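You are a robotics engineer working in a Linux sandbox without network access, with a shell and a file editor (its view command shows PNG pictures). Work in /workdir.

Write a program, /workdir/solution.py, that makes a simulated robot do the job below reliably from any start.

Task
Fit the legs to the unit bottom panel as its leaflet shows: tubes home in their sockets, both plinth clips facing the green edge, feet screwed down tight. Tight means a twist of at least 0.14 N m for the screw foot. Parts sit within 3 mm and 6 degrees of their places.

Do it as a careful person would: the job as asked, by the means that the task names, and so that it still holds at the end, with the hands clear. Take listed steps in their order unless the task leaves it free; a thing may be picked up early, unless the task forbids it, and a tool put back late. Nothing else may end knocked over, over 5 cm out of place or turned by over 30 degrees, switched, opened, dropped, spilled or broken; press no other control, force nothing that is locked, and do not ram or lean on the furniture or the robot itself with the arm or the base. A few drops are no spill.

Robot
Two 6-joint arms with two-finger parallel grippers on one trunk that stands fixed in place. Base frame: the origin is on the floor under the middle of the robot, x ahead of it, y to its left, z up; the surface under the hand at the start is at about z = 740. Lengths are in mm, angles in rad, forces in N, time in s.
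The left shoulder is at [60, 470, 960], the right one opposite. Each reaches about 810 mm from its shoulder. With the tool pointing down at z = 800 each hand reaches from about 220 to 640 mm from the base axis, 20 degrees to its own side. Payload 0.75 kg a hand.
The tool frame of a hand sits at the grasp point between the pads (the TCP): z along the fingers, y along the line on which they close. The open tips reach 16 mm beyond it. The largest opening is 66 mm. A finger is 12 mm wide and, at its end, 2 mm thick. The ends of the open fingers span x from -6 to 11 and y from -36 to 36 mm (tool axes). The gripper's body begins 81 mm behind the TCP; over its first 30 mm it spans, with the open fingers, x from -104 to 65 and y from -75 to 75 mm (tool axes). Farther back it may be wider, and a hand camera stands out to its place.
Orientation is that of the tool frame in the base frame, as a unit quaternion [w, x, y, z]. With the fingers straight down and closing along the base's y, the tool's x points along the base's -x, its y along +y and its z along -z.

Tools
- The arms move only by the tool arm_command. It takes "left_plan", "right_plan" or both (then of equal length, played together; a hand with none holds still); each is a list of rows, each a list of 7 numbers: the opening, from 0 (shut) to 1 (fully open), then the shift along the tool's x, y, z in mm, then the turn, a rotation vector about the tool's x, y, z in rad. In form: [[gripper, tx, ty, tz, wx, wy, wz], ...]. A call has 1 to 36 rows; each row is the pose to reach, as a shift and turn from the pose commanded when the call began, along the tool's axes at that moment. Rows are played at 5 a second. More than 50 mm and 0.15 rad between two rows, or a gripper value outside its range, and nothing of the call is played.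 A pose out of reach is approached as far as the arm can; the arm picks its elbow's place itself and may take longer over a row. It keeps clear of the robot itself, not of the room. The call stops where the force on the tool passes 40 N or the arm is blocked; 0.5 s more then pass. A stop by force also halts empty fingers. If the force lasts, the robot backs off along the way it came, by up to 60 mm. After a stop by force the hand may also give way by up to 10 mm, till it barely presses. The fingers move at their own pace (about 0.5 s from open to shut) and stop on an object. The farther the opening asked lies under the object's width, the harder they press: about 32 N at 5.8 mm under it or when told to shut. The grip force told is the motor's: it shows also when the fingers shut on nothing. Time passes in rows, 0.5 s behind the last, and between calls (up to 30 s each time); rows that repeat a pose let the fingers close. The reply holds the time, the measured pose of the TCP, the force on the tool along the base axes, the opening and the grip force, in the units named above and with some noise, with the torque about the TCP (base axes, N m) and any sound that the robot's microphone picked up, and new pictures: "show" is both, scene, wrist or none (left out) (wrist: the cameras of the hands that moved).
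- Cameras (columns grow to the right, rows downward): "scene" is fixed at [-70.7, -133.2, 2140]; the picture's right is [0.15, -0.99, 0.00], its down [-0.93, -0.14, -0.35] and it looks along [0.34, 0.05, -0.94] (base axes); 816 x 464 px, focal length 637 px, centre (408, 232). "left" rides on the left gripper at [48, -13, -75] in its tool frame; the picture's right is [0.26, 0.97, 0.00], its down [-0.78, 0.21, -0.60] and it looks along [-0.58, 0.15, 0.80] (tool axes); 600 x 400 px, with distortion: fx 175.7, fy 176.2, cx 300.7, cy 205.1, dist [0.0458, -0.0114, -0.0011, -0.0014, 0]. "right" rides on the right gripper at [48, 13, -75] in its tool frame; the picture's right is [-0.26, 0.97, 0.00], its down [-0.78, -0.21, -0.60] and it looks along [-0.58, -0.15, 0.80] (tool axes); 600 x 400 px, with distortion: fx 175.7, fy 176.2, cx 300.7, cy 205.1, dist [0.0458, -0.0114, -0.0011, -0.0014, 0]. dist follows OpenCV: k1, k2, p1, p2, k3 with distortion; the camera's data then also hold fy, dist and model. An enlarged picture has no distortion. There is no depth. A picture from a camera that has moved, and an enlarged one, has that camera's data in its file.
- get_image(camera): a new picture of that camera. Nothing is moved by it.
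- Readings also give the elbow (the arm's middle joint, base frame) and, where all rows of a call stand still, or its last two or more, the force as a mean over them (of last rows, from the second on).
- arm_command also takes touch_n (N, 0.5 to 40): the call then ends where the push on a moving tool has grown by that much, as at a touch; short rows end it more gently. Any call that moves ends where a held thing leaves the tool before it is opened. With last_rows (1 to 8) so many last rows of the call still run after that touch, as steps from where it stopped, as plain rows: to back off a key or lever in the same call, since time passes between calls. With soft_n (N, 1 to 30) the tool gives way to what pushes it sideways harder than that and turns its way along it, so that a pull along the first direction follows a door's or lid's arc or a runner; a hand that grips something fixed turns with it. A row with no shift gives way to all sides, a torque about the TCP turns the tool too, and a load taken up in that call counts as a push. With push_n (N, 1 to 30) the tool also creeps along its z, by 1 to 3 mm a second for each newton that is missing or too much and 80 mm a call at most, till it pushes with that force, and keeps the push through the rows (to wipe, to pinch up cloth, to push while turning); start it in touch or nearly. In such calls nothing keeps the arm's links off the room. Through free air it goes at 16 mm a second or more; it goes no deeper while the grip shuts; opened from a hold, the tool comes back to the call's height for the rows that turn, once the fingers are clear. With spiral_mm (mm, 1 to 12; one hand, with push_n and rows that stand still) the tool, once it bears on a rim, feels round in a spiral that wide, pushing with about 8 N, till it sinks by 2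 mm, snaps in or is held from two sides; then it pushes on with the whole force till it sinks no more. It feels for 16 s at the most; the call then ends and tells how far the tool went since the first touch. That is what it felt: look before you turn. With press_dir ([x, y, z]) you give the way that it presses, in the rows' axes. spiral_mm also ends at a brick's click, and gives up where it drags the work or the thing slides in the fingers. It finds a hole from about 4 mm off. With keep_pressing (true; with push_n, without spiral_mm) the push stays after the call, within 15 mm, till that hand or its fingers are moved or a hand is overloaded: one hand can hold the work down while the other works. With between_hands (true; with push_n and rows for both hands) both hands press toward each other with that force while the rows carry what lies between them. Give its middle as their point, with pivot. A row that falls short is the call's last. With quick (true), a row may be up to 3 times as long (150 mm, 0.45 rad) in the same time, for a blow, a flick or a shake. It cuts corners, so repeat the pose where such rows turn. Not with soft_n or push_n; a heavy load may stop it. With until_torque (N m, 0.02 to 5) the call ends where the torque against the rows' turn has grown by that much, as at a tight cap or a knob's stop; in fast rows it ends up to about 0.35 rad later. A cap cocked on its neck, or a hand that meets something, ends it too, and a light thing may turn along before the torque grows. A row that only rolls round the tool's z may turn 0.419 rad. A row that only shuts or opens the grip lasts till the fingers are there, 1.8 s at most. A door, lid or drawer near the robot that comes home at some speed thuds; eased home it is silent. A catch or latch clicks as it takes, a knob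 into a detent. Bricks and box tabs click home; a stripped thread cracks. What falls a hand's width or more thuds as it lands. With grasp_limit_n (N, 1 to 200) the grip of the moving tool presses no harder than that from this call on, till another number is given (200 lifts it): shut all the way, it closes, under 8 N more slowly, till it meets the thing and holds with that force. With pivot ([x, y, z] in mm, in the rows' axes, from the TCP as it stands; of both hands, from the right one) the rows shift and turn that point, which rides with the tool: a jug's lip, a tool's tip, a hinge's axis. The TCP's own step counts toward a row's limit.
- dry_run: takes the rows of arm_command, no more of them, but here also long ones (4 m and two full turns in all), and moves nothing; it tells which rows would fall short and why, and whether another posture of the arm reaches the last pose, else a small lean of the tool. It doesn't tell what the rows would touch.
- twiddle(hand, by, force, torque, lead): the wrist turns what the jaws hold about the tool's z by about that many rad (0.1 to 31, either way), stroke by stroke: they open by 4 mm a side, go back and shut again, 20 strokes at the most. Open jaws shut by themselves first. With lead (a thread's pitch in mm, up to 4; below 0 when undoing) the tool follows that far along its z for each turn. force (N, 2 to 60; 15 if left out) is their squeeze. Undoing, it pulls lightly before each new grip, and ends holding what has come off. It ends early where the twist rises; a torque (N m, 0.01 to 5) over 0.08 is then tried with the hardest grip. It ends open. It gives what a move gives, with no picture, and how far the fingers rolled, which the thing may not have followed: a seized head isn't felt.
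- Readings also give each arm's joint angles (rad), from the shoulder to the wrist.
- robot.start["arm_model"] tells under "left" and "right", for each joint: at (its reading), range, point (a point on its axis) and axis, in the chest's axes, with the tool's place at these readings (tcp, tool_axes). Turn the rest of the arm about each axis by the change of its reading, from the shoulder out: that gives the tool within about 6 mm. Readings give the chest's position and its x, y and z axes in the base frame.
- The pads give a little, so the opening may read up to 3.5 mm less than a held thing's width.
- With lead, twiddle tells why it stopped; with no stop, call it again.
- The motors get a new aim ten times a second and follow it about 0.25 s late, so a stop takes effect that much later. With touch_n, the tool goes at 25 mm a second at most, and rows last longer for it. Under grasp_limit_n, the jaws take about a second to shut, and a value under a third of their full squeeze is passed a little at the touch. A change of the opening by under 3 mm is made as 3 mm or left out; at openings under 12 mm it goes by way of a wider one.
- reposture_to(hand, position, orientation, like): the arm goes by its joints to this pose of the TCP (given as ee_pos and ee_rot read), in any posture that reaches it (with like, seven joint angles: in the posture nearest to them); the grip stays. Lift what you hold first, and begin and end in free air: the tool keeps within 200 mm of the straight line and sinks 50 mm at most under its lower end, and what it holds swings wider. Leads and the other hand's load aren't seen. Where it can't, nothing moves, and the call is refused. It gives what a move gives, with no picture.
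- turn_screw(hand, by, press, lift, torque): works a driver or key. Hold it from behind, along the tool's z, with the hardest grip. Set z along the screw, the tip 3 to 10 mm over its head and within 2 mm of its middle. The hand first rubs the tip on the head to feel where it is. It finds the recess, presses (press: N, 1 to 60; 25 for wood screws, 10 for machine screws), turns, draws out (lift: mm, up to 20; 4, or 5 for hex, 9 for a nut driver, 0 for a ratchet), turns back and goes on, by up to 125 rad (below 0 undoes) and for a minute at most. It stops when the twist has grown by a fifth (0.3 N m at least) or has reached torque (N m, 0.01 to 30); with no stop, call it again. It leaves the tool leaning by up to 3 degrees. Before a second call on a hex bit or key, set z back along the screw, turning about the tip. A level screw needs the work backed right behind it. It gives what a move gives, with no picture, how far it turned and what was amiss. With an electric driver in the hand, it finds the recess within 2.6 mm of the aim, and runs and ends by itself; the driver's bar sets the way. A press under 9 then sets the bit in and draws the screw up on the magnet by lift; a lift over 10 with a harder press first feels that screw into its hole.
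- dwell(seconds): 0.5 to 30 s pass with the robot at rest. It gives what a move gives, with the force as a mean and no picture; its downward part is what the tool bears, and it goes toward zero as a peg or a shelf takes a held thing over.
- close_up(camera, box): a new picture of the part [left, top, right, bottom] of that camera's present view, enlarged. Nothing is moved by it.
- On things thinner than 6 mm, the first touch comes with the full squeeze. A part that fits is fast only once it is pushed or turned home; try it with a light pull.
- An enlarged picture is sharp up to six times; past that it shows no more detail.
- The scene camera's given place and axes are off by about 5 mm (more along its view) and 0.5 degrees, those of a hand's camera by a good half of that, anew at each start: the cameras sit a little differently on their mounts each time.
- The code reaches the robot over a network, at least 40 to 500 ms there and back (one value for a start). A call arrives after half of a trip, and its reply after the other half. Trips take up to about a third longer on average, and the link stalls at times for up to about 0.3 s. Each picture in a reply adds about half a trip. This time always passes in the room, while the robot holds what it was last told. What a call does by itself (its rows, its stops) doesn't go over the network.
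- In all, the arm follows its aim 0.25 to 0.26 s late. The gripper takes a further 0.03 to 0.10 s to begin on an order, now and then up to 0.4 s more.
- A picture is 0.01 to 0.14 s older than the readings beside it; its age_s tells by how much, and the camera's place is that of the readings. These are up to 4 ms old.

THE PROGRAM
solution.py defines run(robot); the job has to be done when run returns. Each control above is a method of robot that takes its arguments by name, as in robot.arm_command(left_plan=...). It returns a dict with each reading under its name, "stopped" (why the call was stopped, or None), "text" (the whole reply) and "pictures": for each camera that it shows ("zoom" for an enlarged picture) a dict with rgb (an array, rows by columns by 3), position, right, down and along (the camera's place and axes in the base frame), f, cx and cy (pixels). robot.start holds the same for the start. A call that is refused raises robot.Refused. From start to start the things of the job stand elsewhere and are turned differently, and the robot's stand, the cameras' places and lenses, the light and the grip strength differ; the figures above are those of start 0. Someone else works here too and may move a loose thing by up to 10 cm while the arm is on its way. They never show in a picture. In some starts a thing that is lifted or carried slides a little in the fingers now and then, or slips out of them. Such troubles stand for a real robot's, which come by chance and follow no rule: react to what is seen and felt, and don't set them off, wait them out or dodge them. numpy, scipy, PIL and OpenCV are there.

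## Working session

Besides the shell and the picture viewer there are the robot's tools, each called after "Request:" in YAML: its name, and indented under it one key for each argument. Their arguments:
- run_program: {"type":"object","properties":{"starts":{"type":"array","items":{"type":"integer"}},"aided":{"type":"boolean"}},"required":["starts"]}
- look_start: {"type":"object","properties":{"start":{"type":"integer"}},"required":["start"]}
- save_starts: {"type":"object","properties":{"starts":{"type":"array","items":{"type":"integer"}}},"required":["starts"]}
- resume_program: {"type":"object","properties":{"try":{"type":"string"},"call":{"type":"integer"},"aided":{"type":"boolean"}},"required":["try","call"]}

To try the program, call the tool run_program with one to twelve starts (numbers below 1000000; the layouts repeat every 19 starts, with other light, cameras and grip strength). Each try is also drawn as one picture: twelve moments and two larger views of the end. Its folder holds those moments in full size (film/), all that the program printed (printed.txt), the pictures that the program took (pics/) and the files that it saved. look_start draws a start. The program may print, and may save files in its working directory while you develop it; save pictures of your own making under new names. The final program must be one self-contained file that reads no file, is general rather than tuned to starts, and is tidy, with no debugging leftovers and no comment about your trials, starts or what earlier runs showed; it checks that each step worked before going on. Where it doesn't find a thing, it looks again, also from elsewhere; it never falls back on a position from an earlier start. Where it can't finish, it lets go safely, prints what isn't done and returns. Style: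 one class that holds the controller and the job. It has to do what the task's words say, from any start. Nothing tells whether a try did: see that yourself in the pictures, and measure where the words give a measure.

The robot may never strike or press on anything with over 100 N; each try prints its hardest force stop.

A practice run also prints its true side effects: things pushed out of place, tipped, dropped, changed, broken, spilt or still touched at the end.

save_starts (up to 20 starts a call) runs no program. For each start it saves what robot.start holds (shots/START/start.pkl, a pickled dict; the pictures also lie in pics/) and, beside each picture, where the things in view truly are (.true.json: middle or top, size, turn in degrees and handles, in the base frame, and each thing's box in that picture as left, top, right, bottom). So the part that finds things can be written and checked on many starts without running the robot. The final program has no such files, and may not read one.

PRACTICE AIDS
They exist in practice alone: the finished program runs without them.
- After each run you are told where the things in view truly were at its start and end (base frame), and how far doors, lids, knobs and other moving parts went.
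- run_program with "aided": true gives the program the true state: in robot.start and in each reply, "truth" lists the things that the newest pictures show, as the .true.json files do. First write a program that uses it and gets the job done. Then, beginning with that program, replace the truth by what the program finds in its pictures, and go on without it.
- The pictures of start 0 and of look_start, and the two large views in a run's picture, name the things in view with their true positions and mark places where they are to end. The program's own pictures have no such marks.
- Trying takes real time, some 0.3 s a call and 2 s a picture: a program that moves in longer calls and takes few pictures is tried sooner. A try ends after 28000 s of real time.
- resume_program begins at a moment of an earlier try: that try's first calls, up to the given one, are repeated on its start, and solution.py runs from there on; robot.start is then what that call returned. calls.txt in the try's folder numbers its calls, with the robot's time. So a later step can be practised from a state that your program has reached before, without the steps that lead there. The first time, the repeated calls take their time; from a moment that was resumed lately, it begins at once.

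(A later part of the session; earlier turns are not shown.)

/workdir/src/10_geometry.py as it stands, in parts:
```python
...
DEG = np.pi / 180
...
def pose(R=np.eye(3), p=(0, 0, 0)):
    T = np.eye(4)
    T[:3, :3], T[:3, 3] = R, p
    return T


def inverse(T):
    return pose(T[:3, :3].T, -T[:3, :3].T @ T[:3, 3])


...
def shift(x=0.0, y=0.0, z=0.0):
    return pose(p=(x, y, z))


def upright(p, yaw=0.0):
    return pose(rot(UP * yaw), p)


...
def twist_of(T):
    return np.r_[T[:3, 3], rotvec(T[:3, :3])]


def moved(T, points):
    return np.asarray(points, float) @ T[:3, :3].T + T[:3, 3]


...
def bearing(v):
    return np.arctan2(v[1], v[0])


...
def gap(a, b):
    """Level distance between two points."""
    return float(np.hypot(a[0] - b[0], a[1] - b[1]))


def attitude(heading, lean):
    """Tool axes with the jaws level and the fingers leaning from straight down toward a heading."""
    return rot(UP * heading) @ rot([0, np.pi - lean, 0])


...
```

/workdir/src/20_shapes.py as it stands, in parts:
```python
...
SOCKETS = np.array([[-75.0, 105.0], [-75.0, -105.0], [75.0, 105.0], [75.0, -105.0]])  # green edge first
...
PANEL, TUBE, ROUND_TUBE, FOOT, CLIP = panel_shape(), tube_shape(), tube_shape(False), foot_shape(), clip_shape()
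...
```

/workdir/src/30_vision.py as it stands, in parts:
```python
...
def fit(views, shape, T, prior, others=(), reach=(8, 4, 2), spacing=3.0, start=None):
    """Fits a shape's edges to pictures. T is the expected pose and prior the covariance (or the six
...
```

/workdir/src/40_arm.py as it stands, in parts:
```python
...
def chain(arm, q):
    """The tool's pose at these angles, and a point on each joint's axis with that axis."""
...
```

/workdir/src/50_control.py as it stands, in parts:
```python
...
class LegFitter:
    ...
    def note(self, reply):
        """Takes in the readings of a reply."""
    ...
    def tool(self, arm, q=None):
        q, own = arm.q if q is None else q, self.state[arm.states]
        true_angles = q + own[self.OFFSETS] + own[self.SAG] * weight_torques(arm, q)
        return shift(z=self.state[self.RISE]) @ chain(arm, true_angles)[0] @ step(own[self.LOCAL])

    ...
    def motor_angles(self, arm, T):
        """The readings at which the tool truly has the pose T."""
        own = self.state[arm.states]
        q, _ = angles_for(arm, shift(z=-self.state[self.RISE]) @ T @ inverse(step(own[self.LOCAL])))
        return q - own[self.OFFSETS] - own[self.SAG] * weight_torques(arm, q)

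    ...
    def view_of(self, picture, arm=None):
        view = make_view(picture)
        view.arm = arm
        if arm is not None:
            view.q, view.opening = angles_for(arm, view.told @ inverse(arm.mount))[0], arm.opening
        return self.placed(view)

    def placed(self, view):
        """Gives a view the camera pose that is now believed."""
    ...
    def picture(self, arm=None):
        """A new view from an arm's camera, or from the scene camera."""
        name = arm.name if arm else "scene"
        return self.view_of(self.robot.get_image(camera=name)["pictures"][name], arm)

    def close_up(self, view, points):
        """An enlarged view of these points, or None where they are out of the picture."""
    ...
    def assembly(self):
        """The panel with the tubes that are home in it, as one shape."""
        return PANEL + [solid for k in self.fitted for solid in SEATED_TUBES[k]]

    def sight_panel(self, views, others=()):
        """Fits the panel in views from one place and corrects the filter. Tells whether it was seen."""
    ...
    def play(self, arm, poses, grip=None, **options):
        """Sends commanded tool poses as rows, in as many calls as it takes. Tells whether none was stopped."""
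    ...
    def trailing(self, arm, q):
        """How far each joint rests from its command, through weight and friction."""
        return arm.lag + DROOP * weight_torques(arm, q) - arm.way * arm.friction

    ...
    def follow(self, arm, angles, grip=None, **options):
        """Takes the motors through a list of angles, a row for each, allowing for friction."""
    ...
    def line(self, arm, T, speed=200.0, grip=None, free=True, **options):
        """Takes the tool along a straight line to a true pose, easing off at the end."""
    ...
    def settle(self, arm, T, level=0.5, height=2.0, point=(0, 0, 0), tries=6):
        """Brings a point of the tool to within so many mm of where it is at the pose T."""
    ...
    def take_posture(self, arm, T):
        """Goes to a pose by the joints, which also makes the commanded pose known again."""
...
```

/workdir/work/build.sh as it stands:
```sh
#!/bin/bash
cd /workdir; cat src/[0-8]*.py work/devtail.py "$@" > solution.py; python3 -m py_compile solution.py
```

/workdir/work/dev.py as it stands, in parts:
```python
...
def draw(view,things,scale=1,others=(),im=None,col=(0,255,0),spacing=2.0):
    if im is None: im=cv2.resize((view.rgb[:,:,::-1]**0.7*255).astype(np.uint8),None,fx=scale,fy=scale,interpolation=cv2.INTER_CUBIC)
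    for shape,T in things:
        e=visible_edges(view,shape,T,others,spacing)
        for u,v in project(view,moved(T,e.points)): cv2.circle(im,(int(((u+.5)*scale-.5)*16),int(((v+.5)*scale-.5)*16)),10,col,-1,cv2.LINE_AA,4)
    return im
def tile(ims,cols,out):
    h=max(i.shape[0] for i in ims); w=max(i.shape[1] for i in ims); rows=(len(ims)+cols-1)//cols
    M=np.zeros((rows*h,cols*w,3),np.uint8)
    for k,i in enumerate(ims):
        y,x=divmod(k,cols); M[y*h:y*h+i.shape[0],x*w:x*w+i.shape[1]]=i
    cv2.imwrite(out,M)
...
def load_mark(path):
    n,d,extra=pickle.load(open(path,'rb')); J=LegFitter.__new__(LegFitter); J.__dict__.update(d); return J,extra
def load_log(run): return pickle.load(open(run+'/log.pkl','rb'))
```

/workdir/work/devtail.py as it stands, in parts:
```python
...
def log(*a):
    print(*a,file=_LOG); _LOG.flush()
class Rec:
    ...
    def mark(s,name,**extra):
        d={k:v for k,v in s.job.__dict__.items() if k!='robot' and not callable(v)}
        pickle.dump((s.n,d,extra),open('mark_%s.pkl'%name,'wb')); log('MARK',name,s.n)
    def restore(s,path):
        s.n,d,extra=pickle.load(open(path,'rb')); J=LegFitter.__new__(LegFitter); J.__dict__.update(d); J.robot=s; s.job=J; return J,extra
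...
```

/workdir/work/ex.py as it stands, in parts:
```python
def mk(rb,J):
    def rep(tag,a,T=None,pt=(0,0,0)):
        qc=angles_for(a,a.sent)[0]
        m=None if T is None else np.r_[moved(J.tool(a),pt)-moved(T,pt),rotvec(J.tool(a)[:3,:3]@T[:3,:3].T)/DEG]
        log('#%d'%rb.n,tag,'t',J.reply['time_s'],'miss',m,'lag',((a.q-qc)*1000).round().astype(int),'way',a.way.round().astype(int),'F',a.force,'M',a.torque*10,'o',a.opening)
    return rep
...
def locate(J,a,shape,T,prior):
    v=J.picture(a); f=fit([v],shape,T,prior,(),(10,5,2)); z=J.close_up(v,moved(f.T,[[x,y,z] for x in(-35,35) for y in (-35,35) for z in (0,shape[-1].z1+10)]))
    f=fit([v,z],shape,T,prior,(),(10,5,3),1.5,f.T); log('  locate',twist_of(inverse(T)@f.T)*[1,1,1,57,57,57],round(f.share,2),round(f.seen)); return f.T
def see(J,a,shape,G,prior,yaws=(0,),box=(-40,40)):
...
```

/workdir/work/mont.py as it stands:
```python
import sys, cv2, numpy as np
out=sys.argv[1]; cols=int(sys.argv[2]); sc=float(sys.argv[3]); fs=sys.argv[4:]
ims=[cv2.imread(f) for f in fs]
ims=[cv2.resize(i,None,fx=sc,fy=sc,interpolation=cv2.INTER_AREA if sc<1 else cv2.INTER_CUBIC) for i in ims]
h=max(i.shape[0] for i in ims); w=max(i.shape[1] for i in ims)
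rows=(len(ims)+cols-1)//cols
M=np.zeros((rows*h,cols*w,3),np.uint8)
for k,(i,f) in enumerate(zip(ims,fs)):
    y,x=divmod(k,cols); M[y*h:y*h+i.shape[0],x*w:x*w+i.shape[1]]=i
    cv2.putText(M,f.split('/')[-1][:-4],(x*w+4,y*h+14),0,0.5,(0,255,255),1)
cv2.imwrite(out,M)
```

```bash
cd /workdir; cut -c1-200 runs/009_start14/log.txt; cat runs/009_start14/calls.txt | sed -n '28,34p'; cd runs/009_start14/pics; python3 /workdir/work/mont.py /workdir/work/a.png 2 1 $(ls *.png | tail -6)
```

```text
  see True [-1.5  0.8  0.2 -0.3  1.8 20.1] 0.75 234 rel [-75.3 107.3  50.2] [ 0.9 -1. ] -70.5
#33 hover t 43.8 miss [ 0.8  0.   0.8 -0.2 -0.1  0.1] lag [ 6  7 22 -5 -3  6] way [-1  1 -1  1  1 -1] F [-2.1  5.6  0.5] M [ 0.   0.3 -0.4] o 32.7
  see True [-0.7 -0.4  0.6 -0.1  0.1  0.2] 0.74 226 rel [-75.1 104.1  37.1] [0.3 0. ] -59.7
#36   nudge t 45.3 miss [ 0.6  0.7 -0.5  0.3 -0.1  0.1] lag [ 6 10 18 -1  3 -4] way [-1  1 -1  1  1  1] F [-2.4  7.4  0.1] M [-0.5  0.2  0.8] o 32.7
#37   nudge t 46.2 miss [ 0.5  0.4 -0.4  0.3 -0.1  0.1] lag [ 7 10 18 -1  3 -4] way [-1  1 -1  1  1  1] F [-1.   5.3 -0.6] M [-0.6  0.3  0.9] o 32.7
#38   nudge t 47.1 miss [-0.8 -0.5 -0.1  0.3 -0.1 -0. ] lag [ 5 11 16 -1  5 -4] way [-1  1 -1  1  1  1] F [-2.1  6.7 -0.3] M [-1.   0.1  0.2] o 32.7
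#39   nudge t 48.0 miss [-0.6 -2.2  0.1 -0.1 -0.1  0.1] lag [ 5 12 15 -5 -1  6] way [-1  1 -1  1  1 -1] F [-0.8  1.1  0.2] M [ 1.2  0.4 -0.4] o 32.7
#40   nudge t 48.9 miss [ 0.2  0.8  0.   0.5 -0.2  0.3] lag [ 5 11 15 -5  2  5] way [-1  1 -1  1  1 -1] F [-0.2  4.6  0. ] M [-0.9  0.5 -0.9] o 32.7
#41   nudge t 49.7 miss [ 0.2  1.1  0.2  0.6 -0.3  0.3] lag [ 6 10 17 -3  4  5] way [-1  1 -1  1  1 -1] F [-1.6  6.1  0.2] M [-1.   0.  -0.4] o 32.7
MARK hover 41
#42 z 30 t 50.8 miss [-1.5 -1.6  1.9 -0.3  0.1  0. ] lag [-7  9 -2 -1 11 -5] way [ 1  1  1 -1 -1  1] F [ 0.2 -0.5  1.6] M [1.  0.3 0.5] o 32.7
#43 z 26 t 52.1 miss [ 1.1 -1.4  1.5 -0.3 -0.3  0. ] lag [-5  9  0  1  5 -1] way [ 1  1  1  1 -1 -1] F [-0.1 -1.1  1.6] M [ 0.8  0.6 -0.2] o 32.7
#44 z 22 t 53.3 miss [ 0.4 -0.5  0.7 -0.3  0.3  0.2] lag [-1 10 -1 -6  8  6] way [ 1  1  1 -1 -1  0] F [ 0.2 -0.4  2.1] M [0.5 0.2 0.9] o 32.7
#45 z 17 t 54.4 miss [ 0.6 -0.4  1.8 -0.3 -0.2 -0.3] lag [ 6  5  5 -4  4  9] way [-1  1  1  1 -1 -1] F [ 1.7 -0.8  2. ] M [1.1 0.2 0.1] o 32.7
#46 z 12 t 55.7 miss [ 0.2 -0.6  0.7 -0.1 -0.  -0.2] lag [ 6 10  4 -7  7 10] way [-1  1  1  1 -1 -1] F [-0.4  3.1  0.9] M [ 0.5  0.1 -0.3] o 32.7
#47 z 8 t 56.8 miss [ 0.4 -0.9  0.7 -0.2 -0.1 -0.4] lag [ 6  9  2 -4  4 10] way [-1  1  1  1 -1 -1] F [ 1.  -1.1  3.1] M [1.3 0.4 0.1] o 32.7
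#48 z 4 t 57.8 miss [ 0.6 -1.3  2.9 -0.3 -0.1 -0.4] lag [ 6  7 -1 -6  9 13] way [-1  1  1  1 -1 -1] F [0.9 0.4 6.5] M [3.3 0.6 0.1] o 32.7
#49 z 0 t 59.1 miss [ 1.2 -1.8  6.8 -0.4 -0.3 -0.5] lag [ 6  0 -3 -6 14 16] way [-1  1  1  1 -1 -1] F [-0.5  1.9  9.5] M [4.5 0.7 0.1] o 32.5
#50 z -5 t 60.4 miss [ 1.7 -2.9 11.6 -0.7 -0.5 -0.5] lag [ 5 -9 -5 -5 19 17] way [-1  1  1  1 -1 -1] F [-1.9  5.  15.5] M [4.8 0.6 0.9] o 32.5
#51 z -10 t 61.9 miss [ 3.4 -4.7 16.7 -1.  -1.  -0.4] lag [  3 -17  -7   5  22   9] way [-1  1  1  1 -1 -1] F [-5.   8.2 19.6] M [4.6 0.1 0.9] o 32.5
  see True [ 0.9  1.3  0.4  0.6 -0.6  0. ] 0.55 164 rel [-78.  100.9   6.9] [0.2 1.4] -60.3
#54 press 5 t 63.7 miss [ 4.6 -4.6 -1.1 -0.5 -1.5 -0.4] lag [  3 -25 -11   3  27  13] way [-1  1  1  1 -1 -1] F [-4.7 10.7 25.1] M [5.8 1.1 0.5] o 32.7
#55 press 10 t 64.8 miss [ 5.4 -5.2 -1.5 -0.7 -1.6 -0.4] lag [  3 -33 -13   2  33  14] way [-1  1  1  1 -1 -1] F [-5.7 12.7 29.4] M [6.2 0.8 0.1] o 32.7
  see True [ 0.9  1.2  0.3  0.8 -1.1 -0. ] 0.53 166 rel [-78.5  99.6   6.9] [-0.5  2.2] -60.3
MARK in 57
28 41.0 s arm_command
29 41.2 s get_image
30 41.5 s close_up
31 41.8 s get_image
32 42.0 s close_up
33 43.8 s arm_command
34 43.9 s get_image
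```

View /workdir/work/a.png

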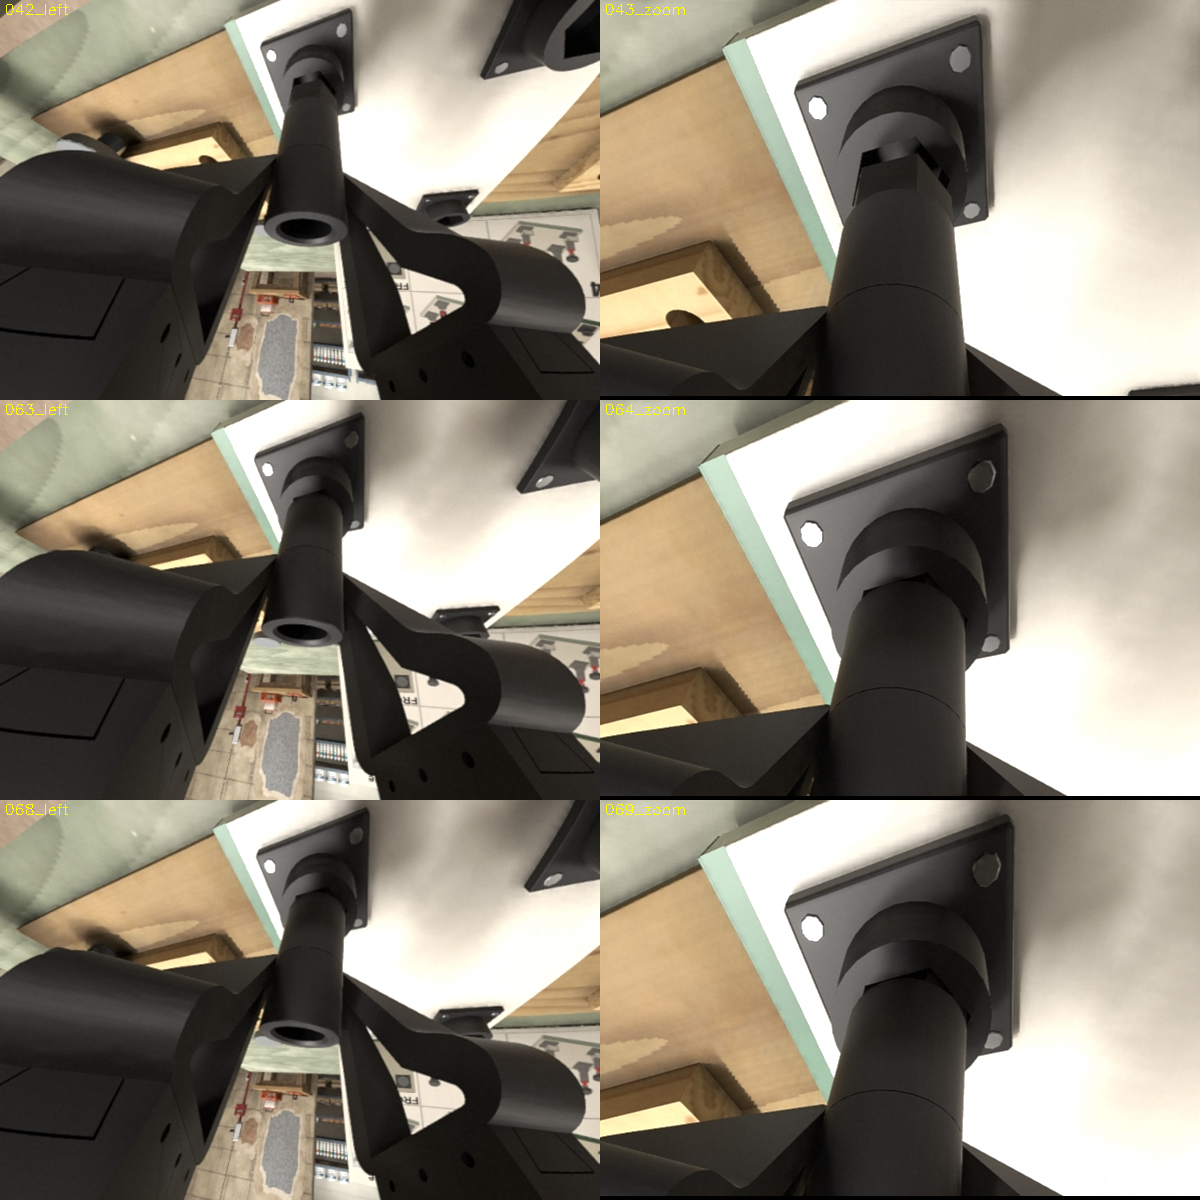

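```bash
cd /workdir; cat > work/b4.py <<'EOF'
exec(open('/workdir/work/dev.py').read())
run='runs/009_start14'; J,ex=load_mark(run+'/mark_in.pkl'); lg=load_log(run); L=J.arms[0]
print(set(k for e in lg for k in e[2]))
for i,e in enumerate(lg):
    t=e[2]['text']
    extra=[l for l in t.split('\n') if not l.startswith(('left','right','chest','time_s','stops'))]
    if extra and e[0]=='arm_command': print(i,extra)
for i in (22,26):
    v=J.view_of(lg[i][2]['pictures']['left'],L); z=J.view_of(lg[i+1][2]['pictures']['zoom'],L)
    t=J.tool(L,v.q)@ex['G']
    best=max([fit([v,z],PANEL,J.panel@shift(dx,dy),[5,5,5,.02,.02,.02],[(TUBE,t)],(12,6,3),2) for dx in (-3,0,3) for dy in (-4,0,4)],key=lambda f:f.share); P=best.T
    f=fit([v,z],TUBE,t,[3,3,3,.05,.05,.02],[(PANEL,P)],(10,5,3),1.5); rel=inverse(P)@f.T
    print(best.share,twist_of(inverse(J.panel)@P)*[1,1,1,57,57,57],f.share,rel[:3,3],moved(rel,[0,0,96]))
    print([ (t['centre'],t['tilt']) for t in lg[i][2]['truth'] if t['name'] in('leg tube','unit bottom panel')])
im=draw(z,[(TUBE,f.T)],2); im=draw(z,[(PANEL,P)],2,[(TUBE,f.T)],im,(0,0,255))
im2=draw(v,[(TUBE,f.T)],2); im2=draw(v,[(PANEL,P)],2,[(TUBE,f.T)],im2,(0,0,255))
tile([im[:,300:1000],im2[:,300:900]],2,'work/a.png')
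EOF
python3 work/b4.py
```

```text
{'pictures', 'right_elbow', 'left_finger_force', 'chest axes', "left joints allow a turn about the tool's z of", 'left_joint angles', 'right_force', 'taken', 'left_opening', 'truth', 'chest position', 'right_wrist_torque', '2.13 times; it has an f, cx and cy of its own', 'left_ee_rot', 'left_ee_pos', 'stopped', 'left_elbow', '2.10 times; it has an f, cx and cy of its own', 'left_wrist_torque', 'right_ee_rot', '2.11 times; it has an f, cx and cy of its own', '2.09 times; it has an f, cx and cy of its own', 'arm_model', 'right_ee_pos', 'right_joint angles', 'left_force', 'text', 'right_opening', 'time_s', 'right_finger_force'}
0.7078481602235679 [ 0.26  0.37  0.18  0.04 -0.04 -0.03] 0.5941412118177266 [-75.7  103.04   5.53] [-79.18 101.66 101.46]
[([371.0, 75.0, 773.0], 0), ([268.0, -3.0, 823.0], 3), ([508.0, 377.0, 797.0], 0), ([375.0, 438.0, 797.0], 0), ([294.0, 398.0, 797.0], 0)]
0.7142687700154192 [-0.13 -0.08 -0.18  0.1  -0.1   0.  ] 0.6228688338258696 [-75.28 102.17   7.  ] [-81.56 101.85 102.8 ]
[([371.0, 75.0, 773.0], 0), ([269.0, -4.0, 824.0], 5), ([508.0, 377.0, 797.0], 0), ([375.0, 438.0, 797.0], 0), ([294.0, 397.0, 797.0], 0)]
```

View /workdir/work/a.png

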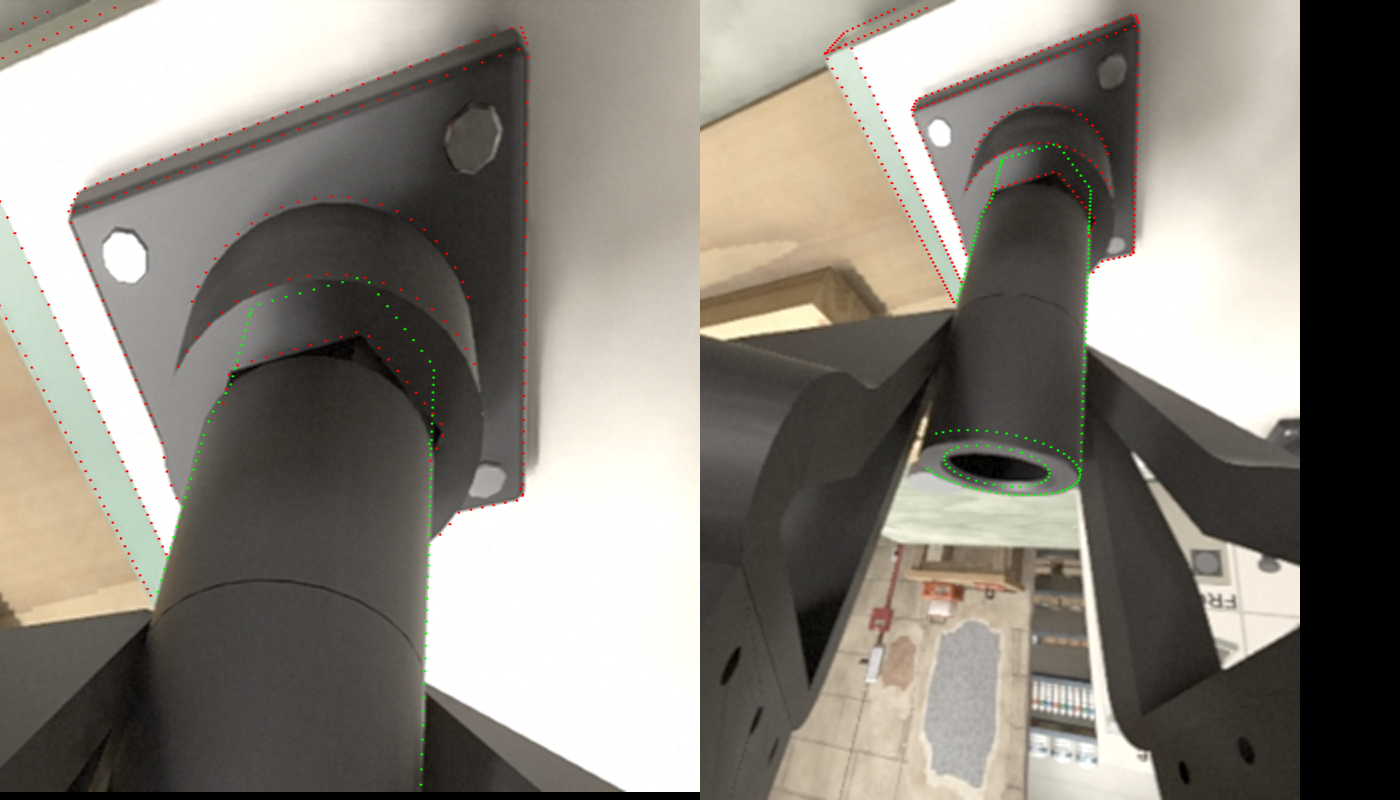

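```bash
cd /workdir; cat >> work/ex.py <<'EOF'
def tr(rb,name,near):
    t=min([t for t in rb.truth if t['name']==name],key=lambda t:gap(t['centre'],near)); log('   truth',name,t['centre'],t['yaw'],t['tilt'])
def extra(J):
    log('   text',[l[:300] for l in J.reply['text'].split('\n') if not l.startswith(('left_','right_','chest','time_s','stops'))])
EOF
cat > work/e6.py <<'EOF'
def experiment(rb):
    J,ex=rb.restore('/workdir/runs/009_start14/mark_hover.pkl'); L,R=J.arms; rep=mk(rb,J); G=ex['G']; yaw=ex['yaw']; S0=moved(J.panel,[*SOCKETS[0],0])
    def goal(z): return J.panel@upright([*SOCKETS[0],z],yaw)@inverse(G)
    J.line(L,goal(6),30,free=False); rep('in',L,goal(8),G[:3,3])
    J.note(rb.arm_command(left_plan=[[0,0,0,0,0,0,0]]*10,push_n=25,press_dir=(-G[:3,2]).tolist())); rep('push',L,goal(8),G[:3,3]); extra(J)
    J.picture(L); tr(rb,'leg tube',S0)
    J.note(rb.arm_command(left_plan=[[0,0,0,0,0,0,0]]*2)); rep('after',L,goal(8),G[:3,3])
    for k in range(4):
        J.note(rb.arm_command(left_plan=[[0,*(G[:3,2]*10),0,0,0]]*2)); rep('pull',L,goal(8),G[:3,3])
        J.picture(L); tr(rb,'leg tube',S0)
        if (J.tool(L)@G)[2,3]>767+16: break
    L.way=np.array([0,-1,-1,0,1,0.]); L.sent=chain(L,L.q-J.trailing(L,L.q))[0]
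    J.line(L,goal(6),30,free=False); rep('in',L,goal(8),G[:3,3])
    J.play(L,[L.sent],grip=0.8); J.line(L,goal(100),100); J.fitted=[0]; J.sight_panel([J.picture(L)]); tr(rb,'leg tube',S0)
    clip=upright([284.3+6,311+3,749],-38*DEG)
    T=pose(attitude(-58*DEG,0),clip[:3,3]+[0,0,200]); J.take_posture(L,T)
    T=shift(z=-140)@T; J.line(L,T,grip=1.0)
    clip=locate(J,L,CLIP,clip,[5,5,1.5,.01,.01,.05])
    T=clip@pose(attitude(-20*DEG,0),[0,0,19]); J.line(L,T,60); rep('down',L,T); J.settle(L,T,1.0,1.0); rep('down',L,T)
    G=inverse(J.tool(L))@clip; J.picture(L)
    J.play(L,[L.sent],grip=0.0); rep('shut',L,T)
    J.line(L,shift(z=170)@T,100)
    def goal(z): return J.panel@upright([*SOCKETS[0],z])@inverse(G)
    q0=L.q; q1=J.motor_angles(L,goal(140)); J.follow(L,[q0+(q1-q0)*s for s in np.linspace(0,1,30)[1:]])
    J.line(L,goal(116),100); rep('over',L,goal(116))
    G=see(J,L,CLIP,G,[3,3,3,.05,.05,.1]); tr(rb,'plinth clip',S0)
    rb.mark('clip',G=G)
EOF
work/build.sh work/ex.py work/e6.py
```

```text
(no output)
```

Request:
resume_program:
  try: "009_start14"
  call: 41
  aided: true

```text
start 14: the program ran to its end; ended at 86 s after 30 calls; force stops 2, the hardest at 44 N; side effects: plinth clip0 is still touched; plinth clip0 does not stay where it was left; picture: runs/010_start14/film.png
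truly, at the start (base frame, mm): unit bottom panel middle [371.0, 75.0, 773.0], turned 1.0 degrees; leg tube middle [358.0, 243.0, 797.0], turned 49.0 degrees; leg tube middle [508.0, 377.0, 797.0], turned 162.0 degrees; leg tube middle [375.0, 438.0, 797.0], turned -67.0 degrees; leg tube middle [294.0, 398.0, 797.0], turned 79.0 degrees; plinth clip middle [278.0, 316.0, 765.0], turned -128.0 degrees; plinth clip middle [277.0, 472.0, 765.0], turned 138.0 degrees; screw foot middle [502.0, -245.0, 771.0], turned -29.0 degrees; screw foot middle [419.0, -324.0, 771.0], turned 164.0 degrees; screw foot middle [281.0, -263.0, 772.0], turned 53.0 degrees; screw foot middle [488.0, -141.0, 771.0], turned -16.0 degrees; unit legs kit board middle [372.0, 85.0, 758.0], turned -88.0 degrees; unit legs leaflet middle [666.0, 189.0, 873.0], turned -89.0 degrees
truly, at the end (base frame, mm): unit bottom panel middle [371.0, 76.0, 773.0], turned 0.0 degrees; leg tube middle [266.0, 2.0, 823.0], turned 60.0 degrees; leg tube middle [508.0, 377.0, 797.0], turned 162.0 degrees; leg tube middle [375.0, 438.0, 797.0], turned -67.0 degrees; leg tube middle [294.0, 398.0, 797.0], turned 79.0 degrees; plinth clip middle [267.0, -12.0, 901.0], turned 1.0 degrees; plinth clip middle [277.0, 472.0, 765.0], turned 138.0 degrees; screw foot middle [502.0, -245.0, 771.0], turned -29.0 degrees; screw foot middle [419.0, -324.0, 771.0], turned 164.0 degrees; screw foot middle [281.0, -263.0, 772.0], turned 53.0 degrees; screw foot middle [488.0, -141.0, 771.0], turned -16.0 degrees; unit legs kit board middle [372.0, 85.0, 758.0], turned -88.0 degrees; unit legs leaflet middle [666.0, 189.0, 873.0], turned -89.0 degrees
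```

```bash
cd /workdir; cut -c1-420 runs/010_start14/log.txt; cd runs/010_start14/pics; python3 /workdir/work/mont.py /workdir/work/a.png 2 1 $(ls *.png | tail -6)
```

```text
#42 in t 51.6 miss [ 0.5 -1.  -0.6 -0.  -0.3 -0.2] lag [-6 11 -3 -1 11  5] way [ 1  1  1  1 -1 -1] F [ 0.1 -0.1  2.2] M [1.5 0.4 0.1] o 32.7
#43 push t 54.3 miss [ 4.8 -6.7 -1.7 -1.6 -1.4 -0.4] lag [ -6  12   8  27 -29 -21] way [ 1  1  1  1 -1 -1] F [-6.1 10.3 28. ] M [6.3 0.9 0.3] o 32.7
   text ["left joints allow a turn about the tool's z of: [4.014, -2.094]"]
   truth leg tube [269.0, -3.0, 824.0] 60.0 5
#45 after t 55.7 miss [ 4.9 -7.  -1.7 -1.6 -1.4 -0.4] lag [ -6  12   9  27 -30 -21] way [ 1  1  1  1 -1 -1] F [-4.9 10.8 27.8] M [5.7 1.1 0.4] o 32.7
#46 pull t 56.8 miss [ 4.4 -6.4 -1.7 -1.5 -1.3 -0.3] lag [ -6  12   8  25 -27 -21] way [ 1  1  1  1 -1 -1] F [-3.5  7.7 15.1] M [-0.2 -1.6 -0.1] o 32.7
   truth leg tube [269.0, -3.0, 824.0] 60.0 4
#48 pull t 58.1 miss [ 2.  -4.7 -1.9 -1.1 -0.7 -0.1] lag [ -6  11   6  11 -16 -12] way [ 1  1  1  1 -1 -1] F [-0.7  0.7  4.4] M [-2.9 -1.  -0.1] o 32.5
   truth leg tube [267.0, -2.0, 823.0] 61.0 2
#50 pull t 59.5 miss [-0.6 -1.2 -1.8 -0.2 -0.1 -0. ] lag [-6 11  2 -3  5  0] way [ 1  1  1  1 -1 -1] F [-0.1 -1.8 -3. ] M [-4.7 -0.5 -0.7] o 32.5
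   truth leg tube [266.0, -1.0, 824.0] 61.0 2
#52 pull t 60.9 miss [-2.1  1.6 -0.1  0.6  0.3  0.1] lag [ -7  10  -6 -12  29  10] way [ 1  1  1  1 -1 -1] F [ 1.  -4.8 -6. ] M [-4.9 -0.4 -0.3] o 32.5
   truth leg tube [265.0, 2.0, 825.0] 61.0 2
#54 in t 62.2 miss [-1.7  1.2 -1.9  0.4  0.  -0.3] lag [-8 15  0 -6 16 10] way [ 1  1  1  1 -1 -1] F [ 0.  -5.3  2.6] M [ 0.7  2.2 -0.4] o 32.5
   truth leg tube [266.0, 2.0, 823.0] 60.0 0
  locate [ 1.4  0.3  0.4 -0.2  1.2 -0.7] 0.84 846
   #62 STOPPED stopped in row 5 (left hand): the force on the tool passed its limit at 44 N (the readings are from after the stop); the commanded pose is now the measured one
#62 down t 71.6 miss [ 0.5 -0.7 11.6 -0.3 -0.8  0.5] lag [0 0 0 0 0 0] way [0 0 0 0 0 0] F [-1.7  0.   5.6] M [ 1.2 -2.   0.5] o 65.2
   #63 STOPPED stopped in row 1 (left hand): the force on the tool passed its limit at 43 N (the readings are from after the stop); the commanded pose is now the measured one
#63 down t 72.9 miss [ 0.4 -0.9 11.6 -0.3 -0.9  0.5] lag [0 0 0 0 0 0] way [0 0 0 0 0 0] F [-1.8  0.2  5. ] M [ 1.1 -2.3  0.1] o 65.2
#65 shut t 74.8 miss [ 1.2 -1.  11.7 -0.4 -1.   0.2] lag [ 1  0  0  2 -3  5] way [0 0 0 0 0 0] F [-1.   0.8  1.1] M [-0.9 -0.2  0.3] o 41.5
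#69 over t 85.8 miss [-0.7 -1.1  1.1  0.  -0.7 -0.3] lag [-10  -1  -3  14   1   1] way [ 1  1  1 -1 -1 -1] F [-0.3 -2.1  2.1] M [ 0.9  0.1 -0.2] o 41.5
  see True [-1.6 -1.3 -0.1  0.1 -0.3  1.2] 0.67 726 rel [-79.2 104.9 118.3] [-0.1  0.8] 1.2
   truth plinth clip [267.0, -12.0, 901.0] 1.0 1
MARK clip 71
```

View /workdir/work/a.png

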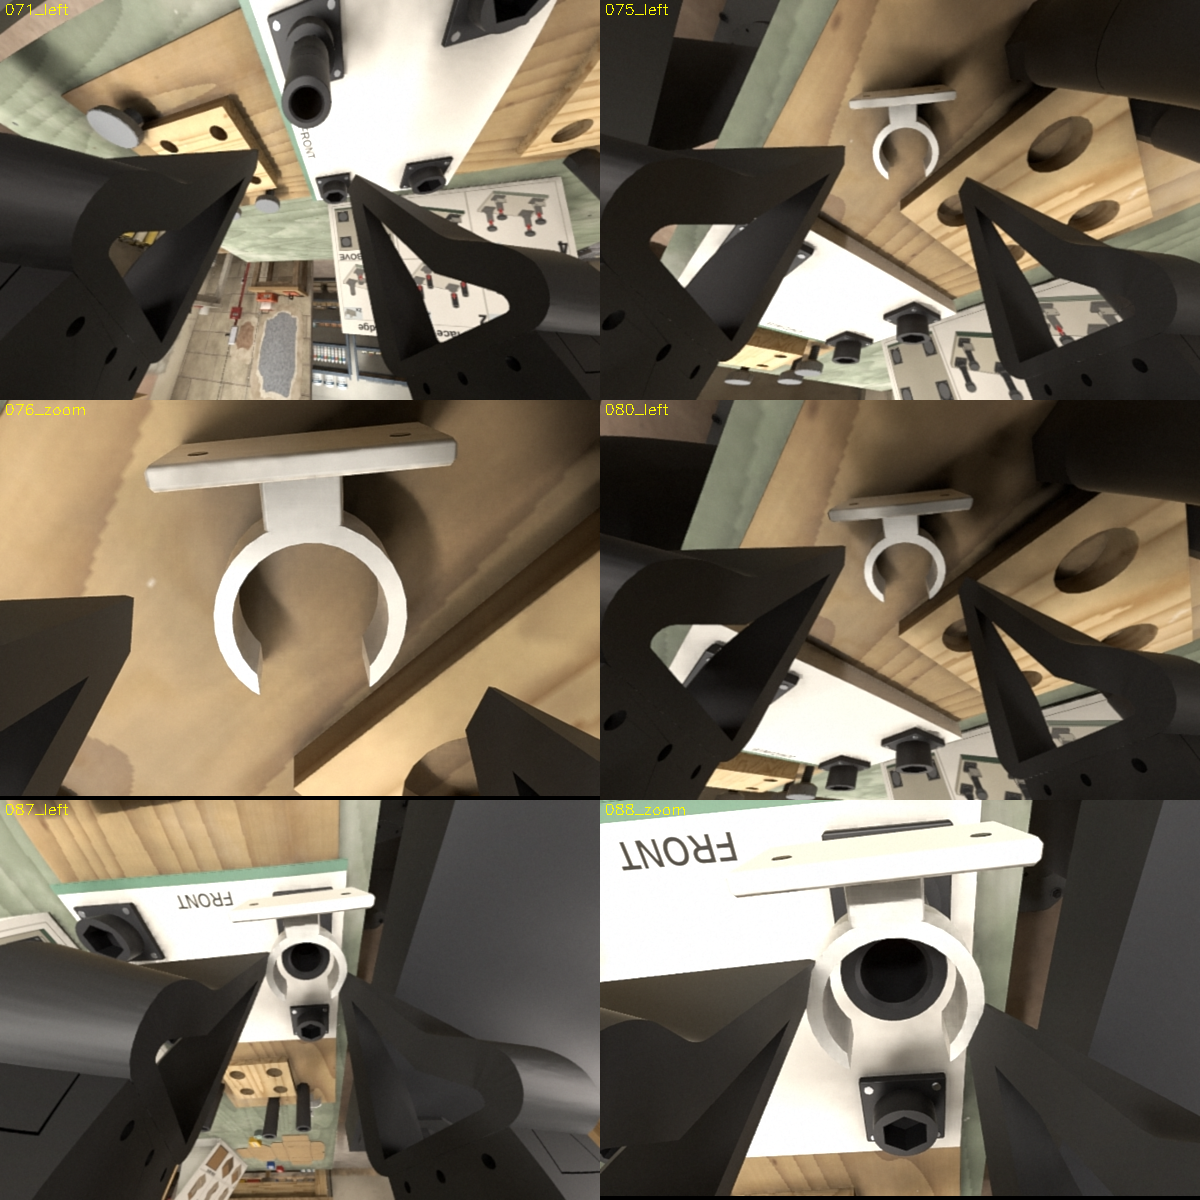

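```bash
cd /workdir; cat >> work/ex.py <<'EOF'
def see2(J,a,shape,G,prior,tube):
    v=J.picture(a); t=J.tool(a)@G; z=J.close_up(v,moved(t,[[x,y,z] for x in(-35,35) for y in (-35,35) for z in (-30,44)]))
    C=inverse(v.T)@t
    ok=J.sight_panel([v],[(shape,t)]); t=v.T@C; J.placed(z)
    f=fit([v,z],shape,t,prior,[(J.assembly(),J.panel)],(10,5,3),1.5)
    g=fit([v,z],ROUND_TUBE,tube,[2,2,.5,.003,.003,1e-4],[(PANEL,J.panel),(shape,f.T)],(10,5,3),1.5)
    rel=inverse(J.panel)@f.T
    log('  see',ok,twist_of(inverse(t)@f.T)*[1,1,1,57,57,57],round(f.share,2),round(f.seen),'rel',rel[:3,3],rel[:2,2]/DEG,round(bearing(rel[:3,0])/DEG,1),'tube top',moved(inverse(J.panel)@g.T,[0,0,96]),round(g.share,2),round(g.seen))
    return inverse(J.tool(a))@f.T,g.T
def swing(J,a,T,n=25):
    q0=a.q; q1=J.motor_angles(a,T); J.follow(a,[q0+(q1-q0)*s for s in np.linspace(0,1,n)[1:]])
EOF
cat > work/e7.py <<'EOF'
def experiment(rb):
    J,ex=rb.restore('/workdir/runs/010_start14/mark_clip.pkl'); L,R=J.arms; rep=mk(rb,J); G=ex['G']; S0=moved(J.panel,[*SOCKETS[0],0])
    tube=J.panel@shift(*SOCKETS[0],8)
    G,tube=see2(J,L,CLIP,G,[1,1,1,.02,.02,.03],tube)
    def goal(z): return upright([*moved(tube,[0,0,96])[:2],767+z],bearing(J.panel[:3,0]))@inverse(G)
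    J.line(L,goal(109),50); J.settle(L,goal(108),0.6,point=G[:3,3],tries=3); rep('hover',L,goal(108),G[:3,3])
    G,tube=see2(J,L,CLIP,G,[1,1,1,.02,.02,.03],tube)
    for z in (102,96,85,60,35,30,26):
        if not J.line(L,goal(z),40,free=False): break
        rep('z %d'%z,L,goal(z),G[:3,3])
    J.picture(L); tr(rb,'plinth clip',S0); tr(rb,'leg tube',S0)
    J.play(L,[L.sent],grip=0.85); J.line(L,goal(150),100); J.picture(L); tr(rb,'plinth clip',S0); tr(rb,'leg tube',S0)
    swing(J,L,pose(attitude(0,0),[300,470,1020]))
    foot=upright([488+6,-141+3,749]); hd=40*DEG
    T=pose(attitude(hd,0),foot[:3,3]+[0,0,190]); swing(J,R,T); J.line(R,shift(z=-100)@T); J.sight_panel([J.picture(R)])
    foot=locate(J,R,FOOT,foot,[5,5,1.5,.01,.01,1e-4])
    T=pose(attitude(hd,0),foot[:3,3]+[0,0,42]); J.line(R,T,60); J.settle(R,T,1.0,1.0); rep('down',R,T)
    G=inverse(J.tool(R))@foot; J.picture(R)
    J.play(R,[R.sent],grip=0.0); rep('shut',R,T)
    J.line(R,shift(z=150)@T,100)
    T=pose(attitude(66*DEG,0),S0+[0,0,104+42+30]); J.line(R,T); J.line(R,shift(z=-18)@T); rep('over',R)
    G,tube=see2(J,R,FOOT,G,[3,3,3,.05,.05,1e-4],tube); tr(rb,'screw foot',S0)
    rb.mark('foot',G=G,tube=tube)
EOF
work/build.sh work/ex.py work/e7.py
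```

```text
(no output)
```

Request:
resume_program:
  try: "010_start14"
  call: 71
  aided: true

```text
start 14: the program ran to its end; ended at 131 s after 36 calls; force stops 2, the hardest at 44 N; side effects: plinth foot3 is still touched; plinth foot3 does not stay where it was left; picture: runs/011_start14/film.png
truly, at the start (base frame, mm): unit bottom panel middle [371.0, 75.0, 773.0], turned 1.0 degrees; leg tube middle [358.0, 243.0, 797.0], turned 49.0 degrees; leg tube middle [508.0, 377.0, 797.0], turned 162.0 degrees; leg tube middle [375.0, 438.0, 797.0], turned -67.0 degrees; leg tube middle [294.0, 398.0, 797.0], turned 79.0 degrees; plinth clip middle [278.0, 316.0, 765.0], turned -128.0 degrees; plinth clip middle [277.0, 472.0, 765.0], turned 138.0 degrees; screw foot middle [502.0, -245.0, 771.0], turned -29.0 degrees; screw foot middle [419.0, -324.0, 771.0], turned 164.0 degrees; screw foot middle [281.0, -263.0, 772.0], turned 53.0 degrees; screw foot middle [488.0, -141.0, 771.0], turned -16.0 degrees; unit legs kit board middle [372.0, 85.0, 758.0], turned -88.0 degrees; unit legs leaflet middle [666.0, 189.0, 873.0], turned -89.0 degrees
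truly, at the end (base frame, mm): unit bottom panel middle [371.0, 76.0, 773.0], turned 0.0 degrees; leg tube middle [267.0, 2.0, 823.0], turned 60.0 degrees; leg tube middle [508.0, 377.0, 797.0], turned 162.0 degrees; leg tube middle [375.0, 438.0, 797.0], turned -67.0 degrees; leg tube middle [294.0, 398.0, 797.0], turned 79.0 degrees; plinth clip middle [267.0, -8.0, 813.0], turned 0.0 degrees; plinth clip middle [277.0, 472.0, 765.0], turned 138.0 degrees; screw foot middle [502.0, -245.0, 771.0], turned -29.0 degrees; screw foot middle [419.0, -324.0, 771.0], turned 164.0 degrees; screw foot middle [281.0, -263.0, 772.0], turned 53.0 degrees; screw foot middle [268.0, 0.0, 907.0], turned 9.0 degrees; unit legs kit board middle [372.0, 85.0, 758.0], turned -88.0 degrees; wax tin middle [480.0, 735.0, 749.0], turned -90.0 degrees; unit legs leaflet middle [666.0, 189.0, 873.0], turned -89.0 degrees; brown mailer right inner wall middle [353.0, 809.0, 741.0], turned to 0.0 degrees (shut 90.0, open 0.0)
truly, parts that move: brown mailer right inner wall turns from 90 (shut) to 0 (open) degrees: 0 at the start, 0 to 0 on the way, 0 at the end
```

```bash
cd /workdir; cut -c1-300 runs/011_start14/log.txt; cd runs/011_start14/pics; python3 /workdir/work/mont.py /workdir/work/a.png 3 0.75 $(ls *.png | tail -9)
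```

```text
  see True [ 0.1 -0.1  0.  -0.2  0.1  0.1] 0.64 730 rel [-79.  104.8 118.3] [0. 1.] 1.3 tube top [-74.5 105.2 103.7] 0.95 117
#74 hover t 88.3 miss [ 0.3  0.2 -0.4  0.3 -0.3  0.1] lag [ -8  19  -2  14   2 -10] way [ 1 -1  1 -1 -1  1] F [ 1.8 -6.1  0.8] M [ 0.6 -0.1  0.6] o 41.5
  see True [-0.2  0.1  0.4  0.3 -0.  -0. ] 0.64 736 rel [-74.5 104.9 107.9] [-0.2 -0.1] 0.1 tube top [-74.3 105.2 103.4] 0.87 104
#77 z 102 t 90.1 miss [ 0.7 -0.6  1.4 -0.2 -0.   0.1] lag [-6 13 -6  9  3 -7] way [ 1  0  1 -1 -1  1] F [ 1.9 -5.1  1.3] M [ 1.1 -0.2  0.6] o 41.5
#78 z 96 t 91.2 miss [ 0.3 -0.6  1.1 -0.2 -0.  -0.1] lag [ 0 -1 -5  5  2 -4] way [ 0  1  1  0 -1  1] F [ 0.7 -1.5  2.9] M [0.9 0.3 0.6] o 41.5
#79 z 85 t 92.5 miss [ 1.5 -0.   0.2  0.1 -0.3 -0.3] lag [ 3  1 -5  7  2  5] way [-1  1  1  1 -1 -1] F [ 0.8 -1.1  1.7] M [ 0.5  0.9 -0.6] o 41.5
#80 z 60 t 94.1 miss [-0.9 -0.5  0.5 -0.1 -0.2 -0.1] lag [ 2 -3  1 13 -3 -2] way [-1  1  1 -1 -1 -1] F [ 0.3 -0.3  1.8] M [ 0.9  0.1 -0.2] o 41.5
#81 z 35 t 95.8 miss [-0.  -0.2  0.9 -0.2 -0.1  0.1] lag [-8 -4  2 10 -4 -9] way [ 1  1  1 -1 -1  1] F [ 0.2 -2.4  2.6] M [0.9 0.1 0.6] o 41.5
#82 z 30 t 96.9 miss [ 0.2 -0.7  2.3 -0.3 -0.  -0.2] lag [-7 -4  6  7  0 -3] way [ 1  1  0 -1 -1  1] F [-1.2  0.9  3. ] M [1.3 0.3 0.7] o 41.5
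#83 z 26 t 98.0 miss [ 0.6 -0.5  4.1 -0.2 -0.1 -0.1] lag [-3 -7 -4  1  6  4] way [ 0  1  1  1 -1 -1] F [-1.7  0.5  7.2] M [ 0.7  0.1 -0.8] o 41.5
   truth plinth clip [267.0, -8.0, 813.0] 0.0 0
   truth leg tube [267.0, 2.0, 823.0] 60.0 0
   truth plinth clip [267.0, -8.0, 813.0] 0.0 0
   truth leg tube [267.0, 2.0, 823.0] 60.0 0
  locate [ 3.  -0.1 -0.7  0.1 -0.2  0. ] 0.77 261
#100 down t 122.3 miss [ 0.2 -1.6 -0.4  0.4 -0.3  0.2] lag [ 4 42 -1  1 -2  5] way [-1 -1  1 -1 -1 -1] F [ 8.1  6.4 -2.1] M [-0.1  1.   0. ] o 66.0
#102 shut t 124.2 miss [-0.4 -2.2  0.   0.2 -0.2  0.3] lag [ 4 41 -1 -1  3  5] way [-1 -1  1 -1 -1 -1] F [ 1.5  2.2 -0.7] M [ 0.6 -0.2 -0.2] o 49.8
#105 over t 130.0 miss None lag [-5 16 -7 -3  4 -5] way [ 1  1  1  1 -1  1] F [1.9 1.8 2.3] M [-0.4  0.2  0.5] o 49.8
  see True [ 1.3 -0.6 -1.2  0.7 -0.3  0. ] 0.83 205 rel [-74.4 103.2 116. ] [-0.6  0.3] -64.6 tube top [-73.8 103.3 103.4] 0.08 27
   truth screw foot [268.0, 0.0, 907.0] 9.0 0
MARK foot 107
```

View /workdir/work/a.png

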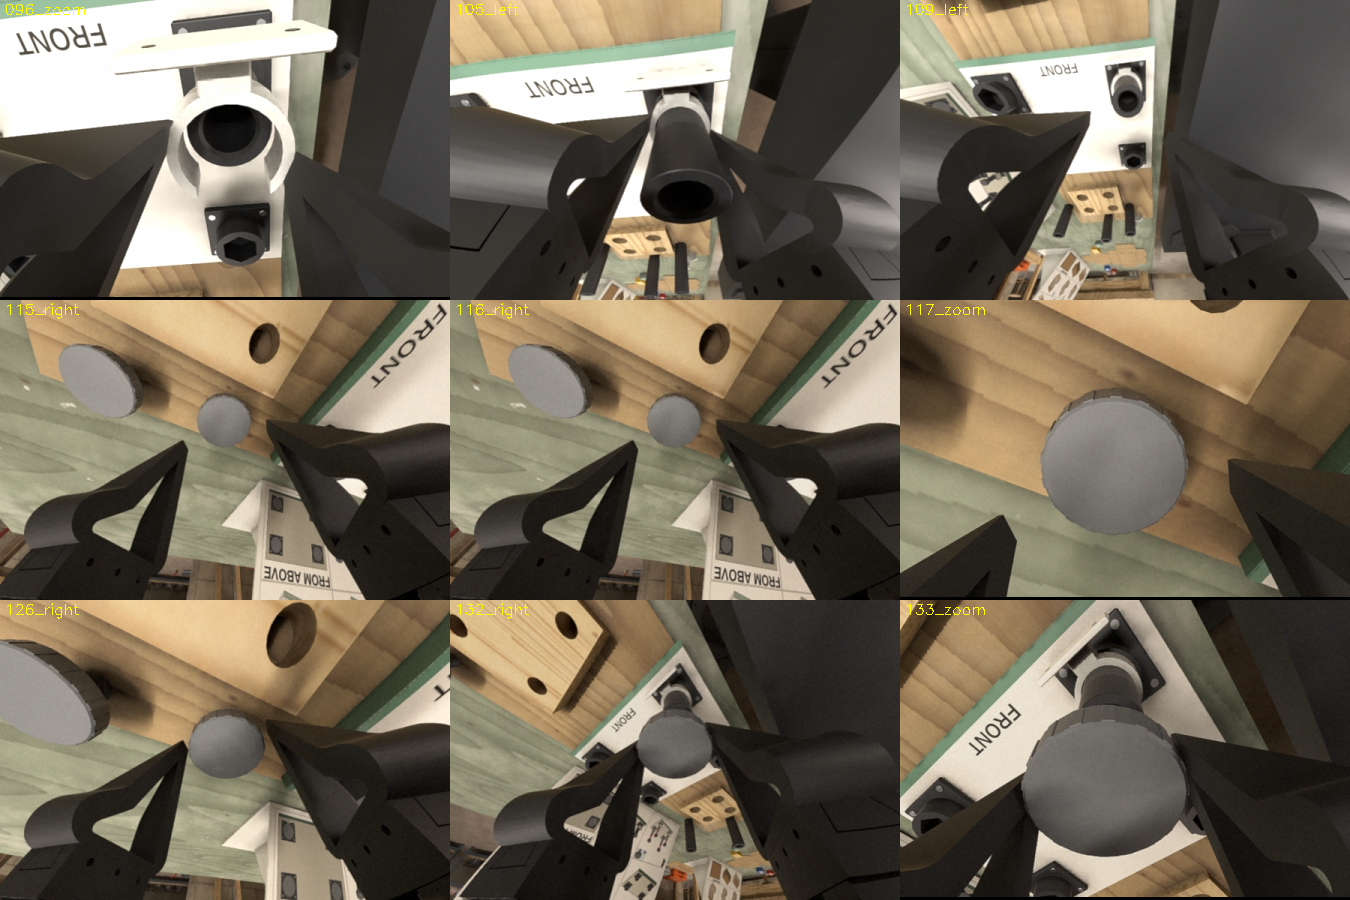

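```bash
cd /workdir
cat > work/e8.py <<'EOF'
def experiment(rb):
    J,ex=rb.restore('/workdir/runs/011_start14/mark_foot.pkl'); L,R=J.arms; rep=mk(rb,J); G=ex['G']; S0=moved(J.panel,[*SOCKETS[0],0])
    yaw=bearing((J.tool(R)@G)[:3,0])
    def goal(z): return upright([*S0[:2],767+z],yaw)@inverse(G)
    J.line(R,goal(109),50); J.settle(R,goal(108),0.6,point=G[:3,3],tries=3); rep('hover',R,goal(108),G[:3,3])
    for z in (102,98,94,90,86,82,78):
        if not J.line(R,goal(z),40,free=False): break
        rep('z %d'%z,R,goal(z),G[:3,3])
        if (J.tool(R)@G)[2,3]>767+z+4: break
    J.picture(R); tr(rb,'screw foot',S0); tr(rb,'leg tube',S0)
    rb.mark('in',G=G)
    for k in range(8):
        J.note(rb.twiddle(hand='right',by=3.0,lead=3,torque=0.2)); rep('twiddle',R,goal(74),G[:3,3]); extra(J)
        J.picture(R); tr(rb,'screw foot',S0); tr(rb,'leg tube',S0)
        rb.mark('tw%d'%k,G=G)
EOF
work/build.sh work/ex.py work/e8.py
```

```text
(no output)
```

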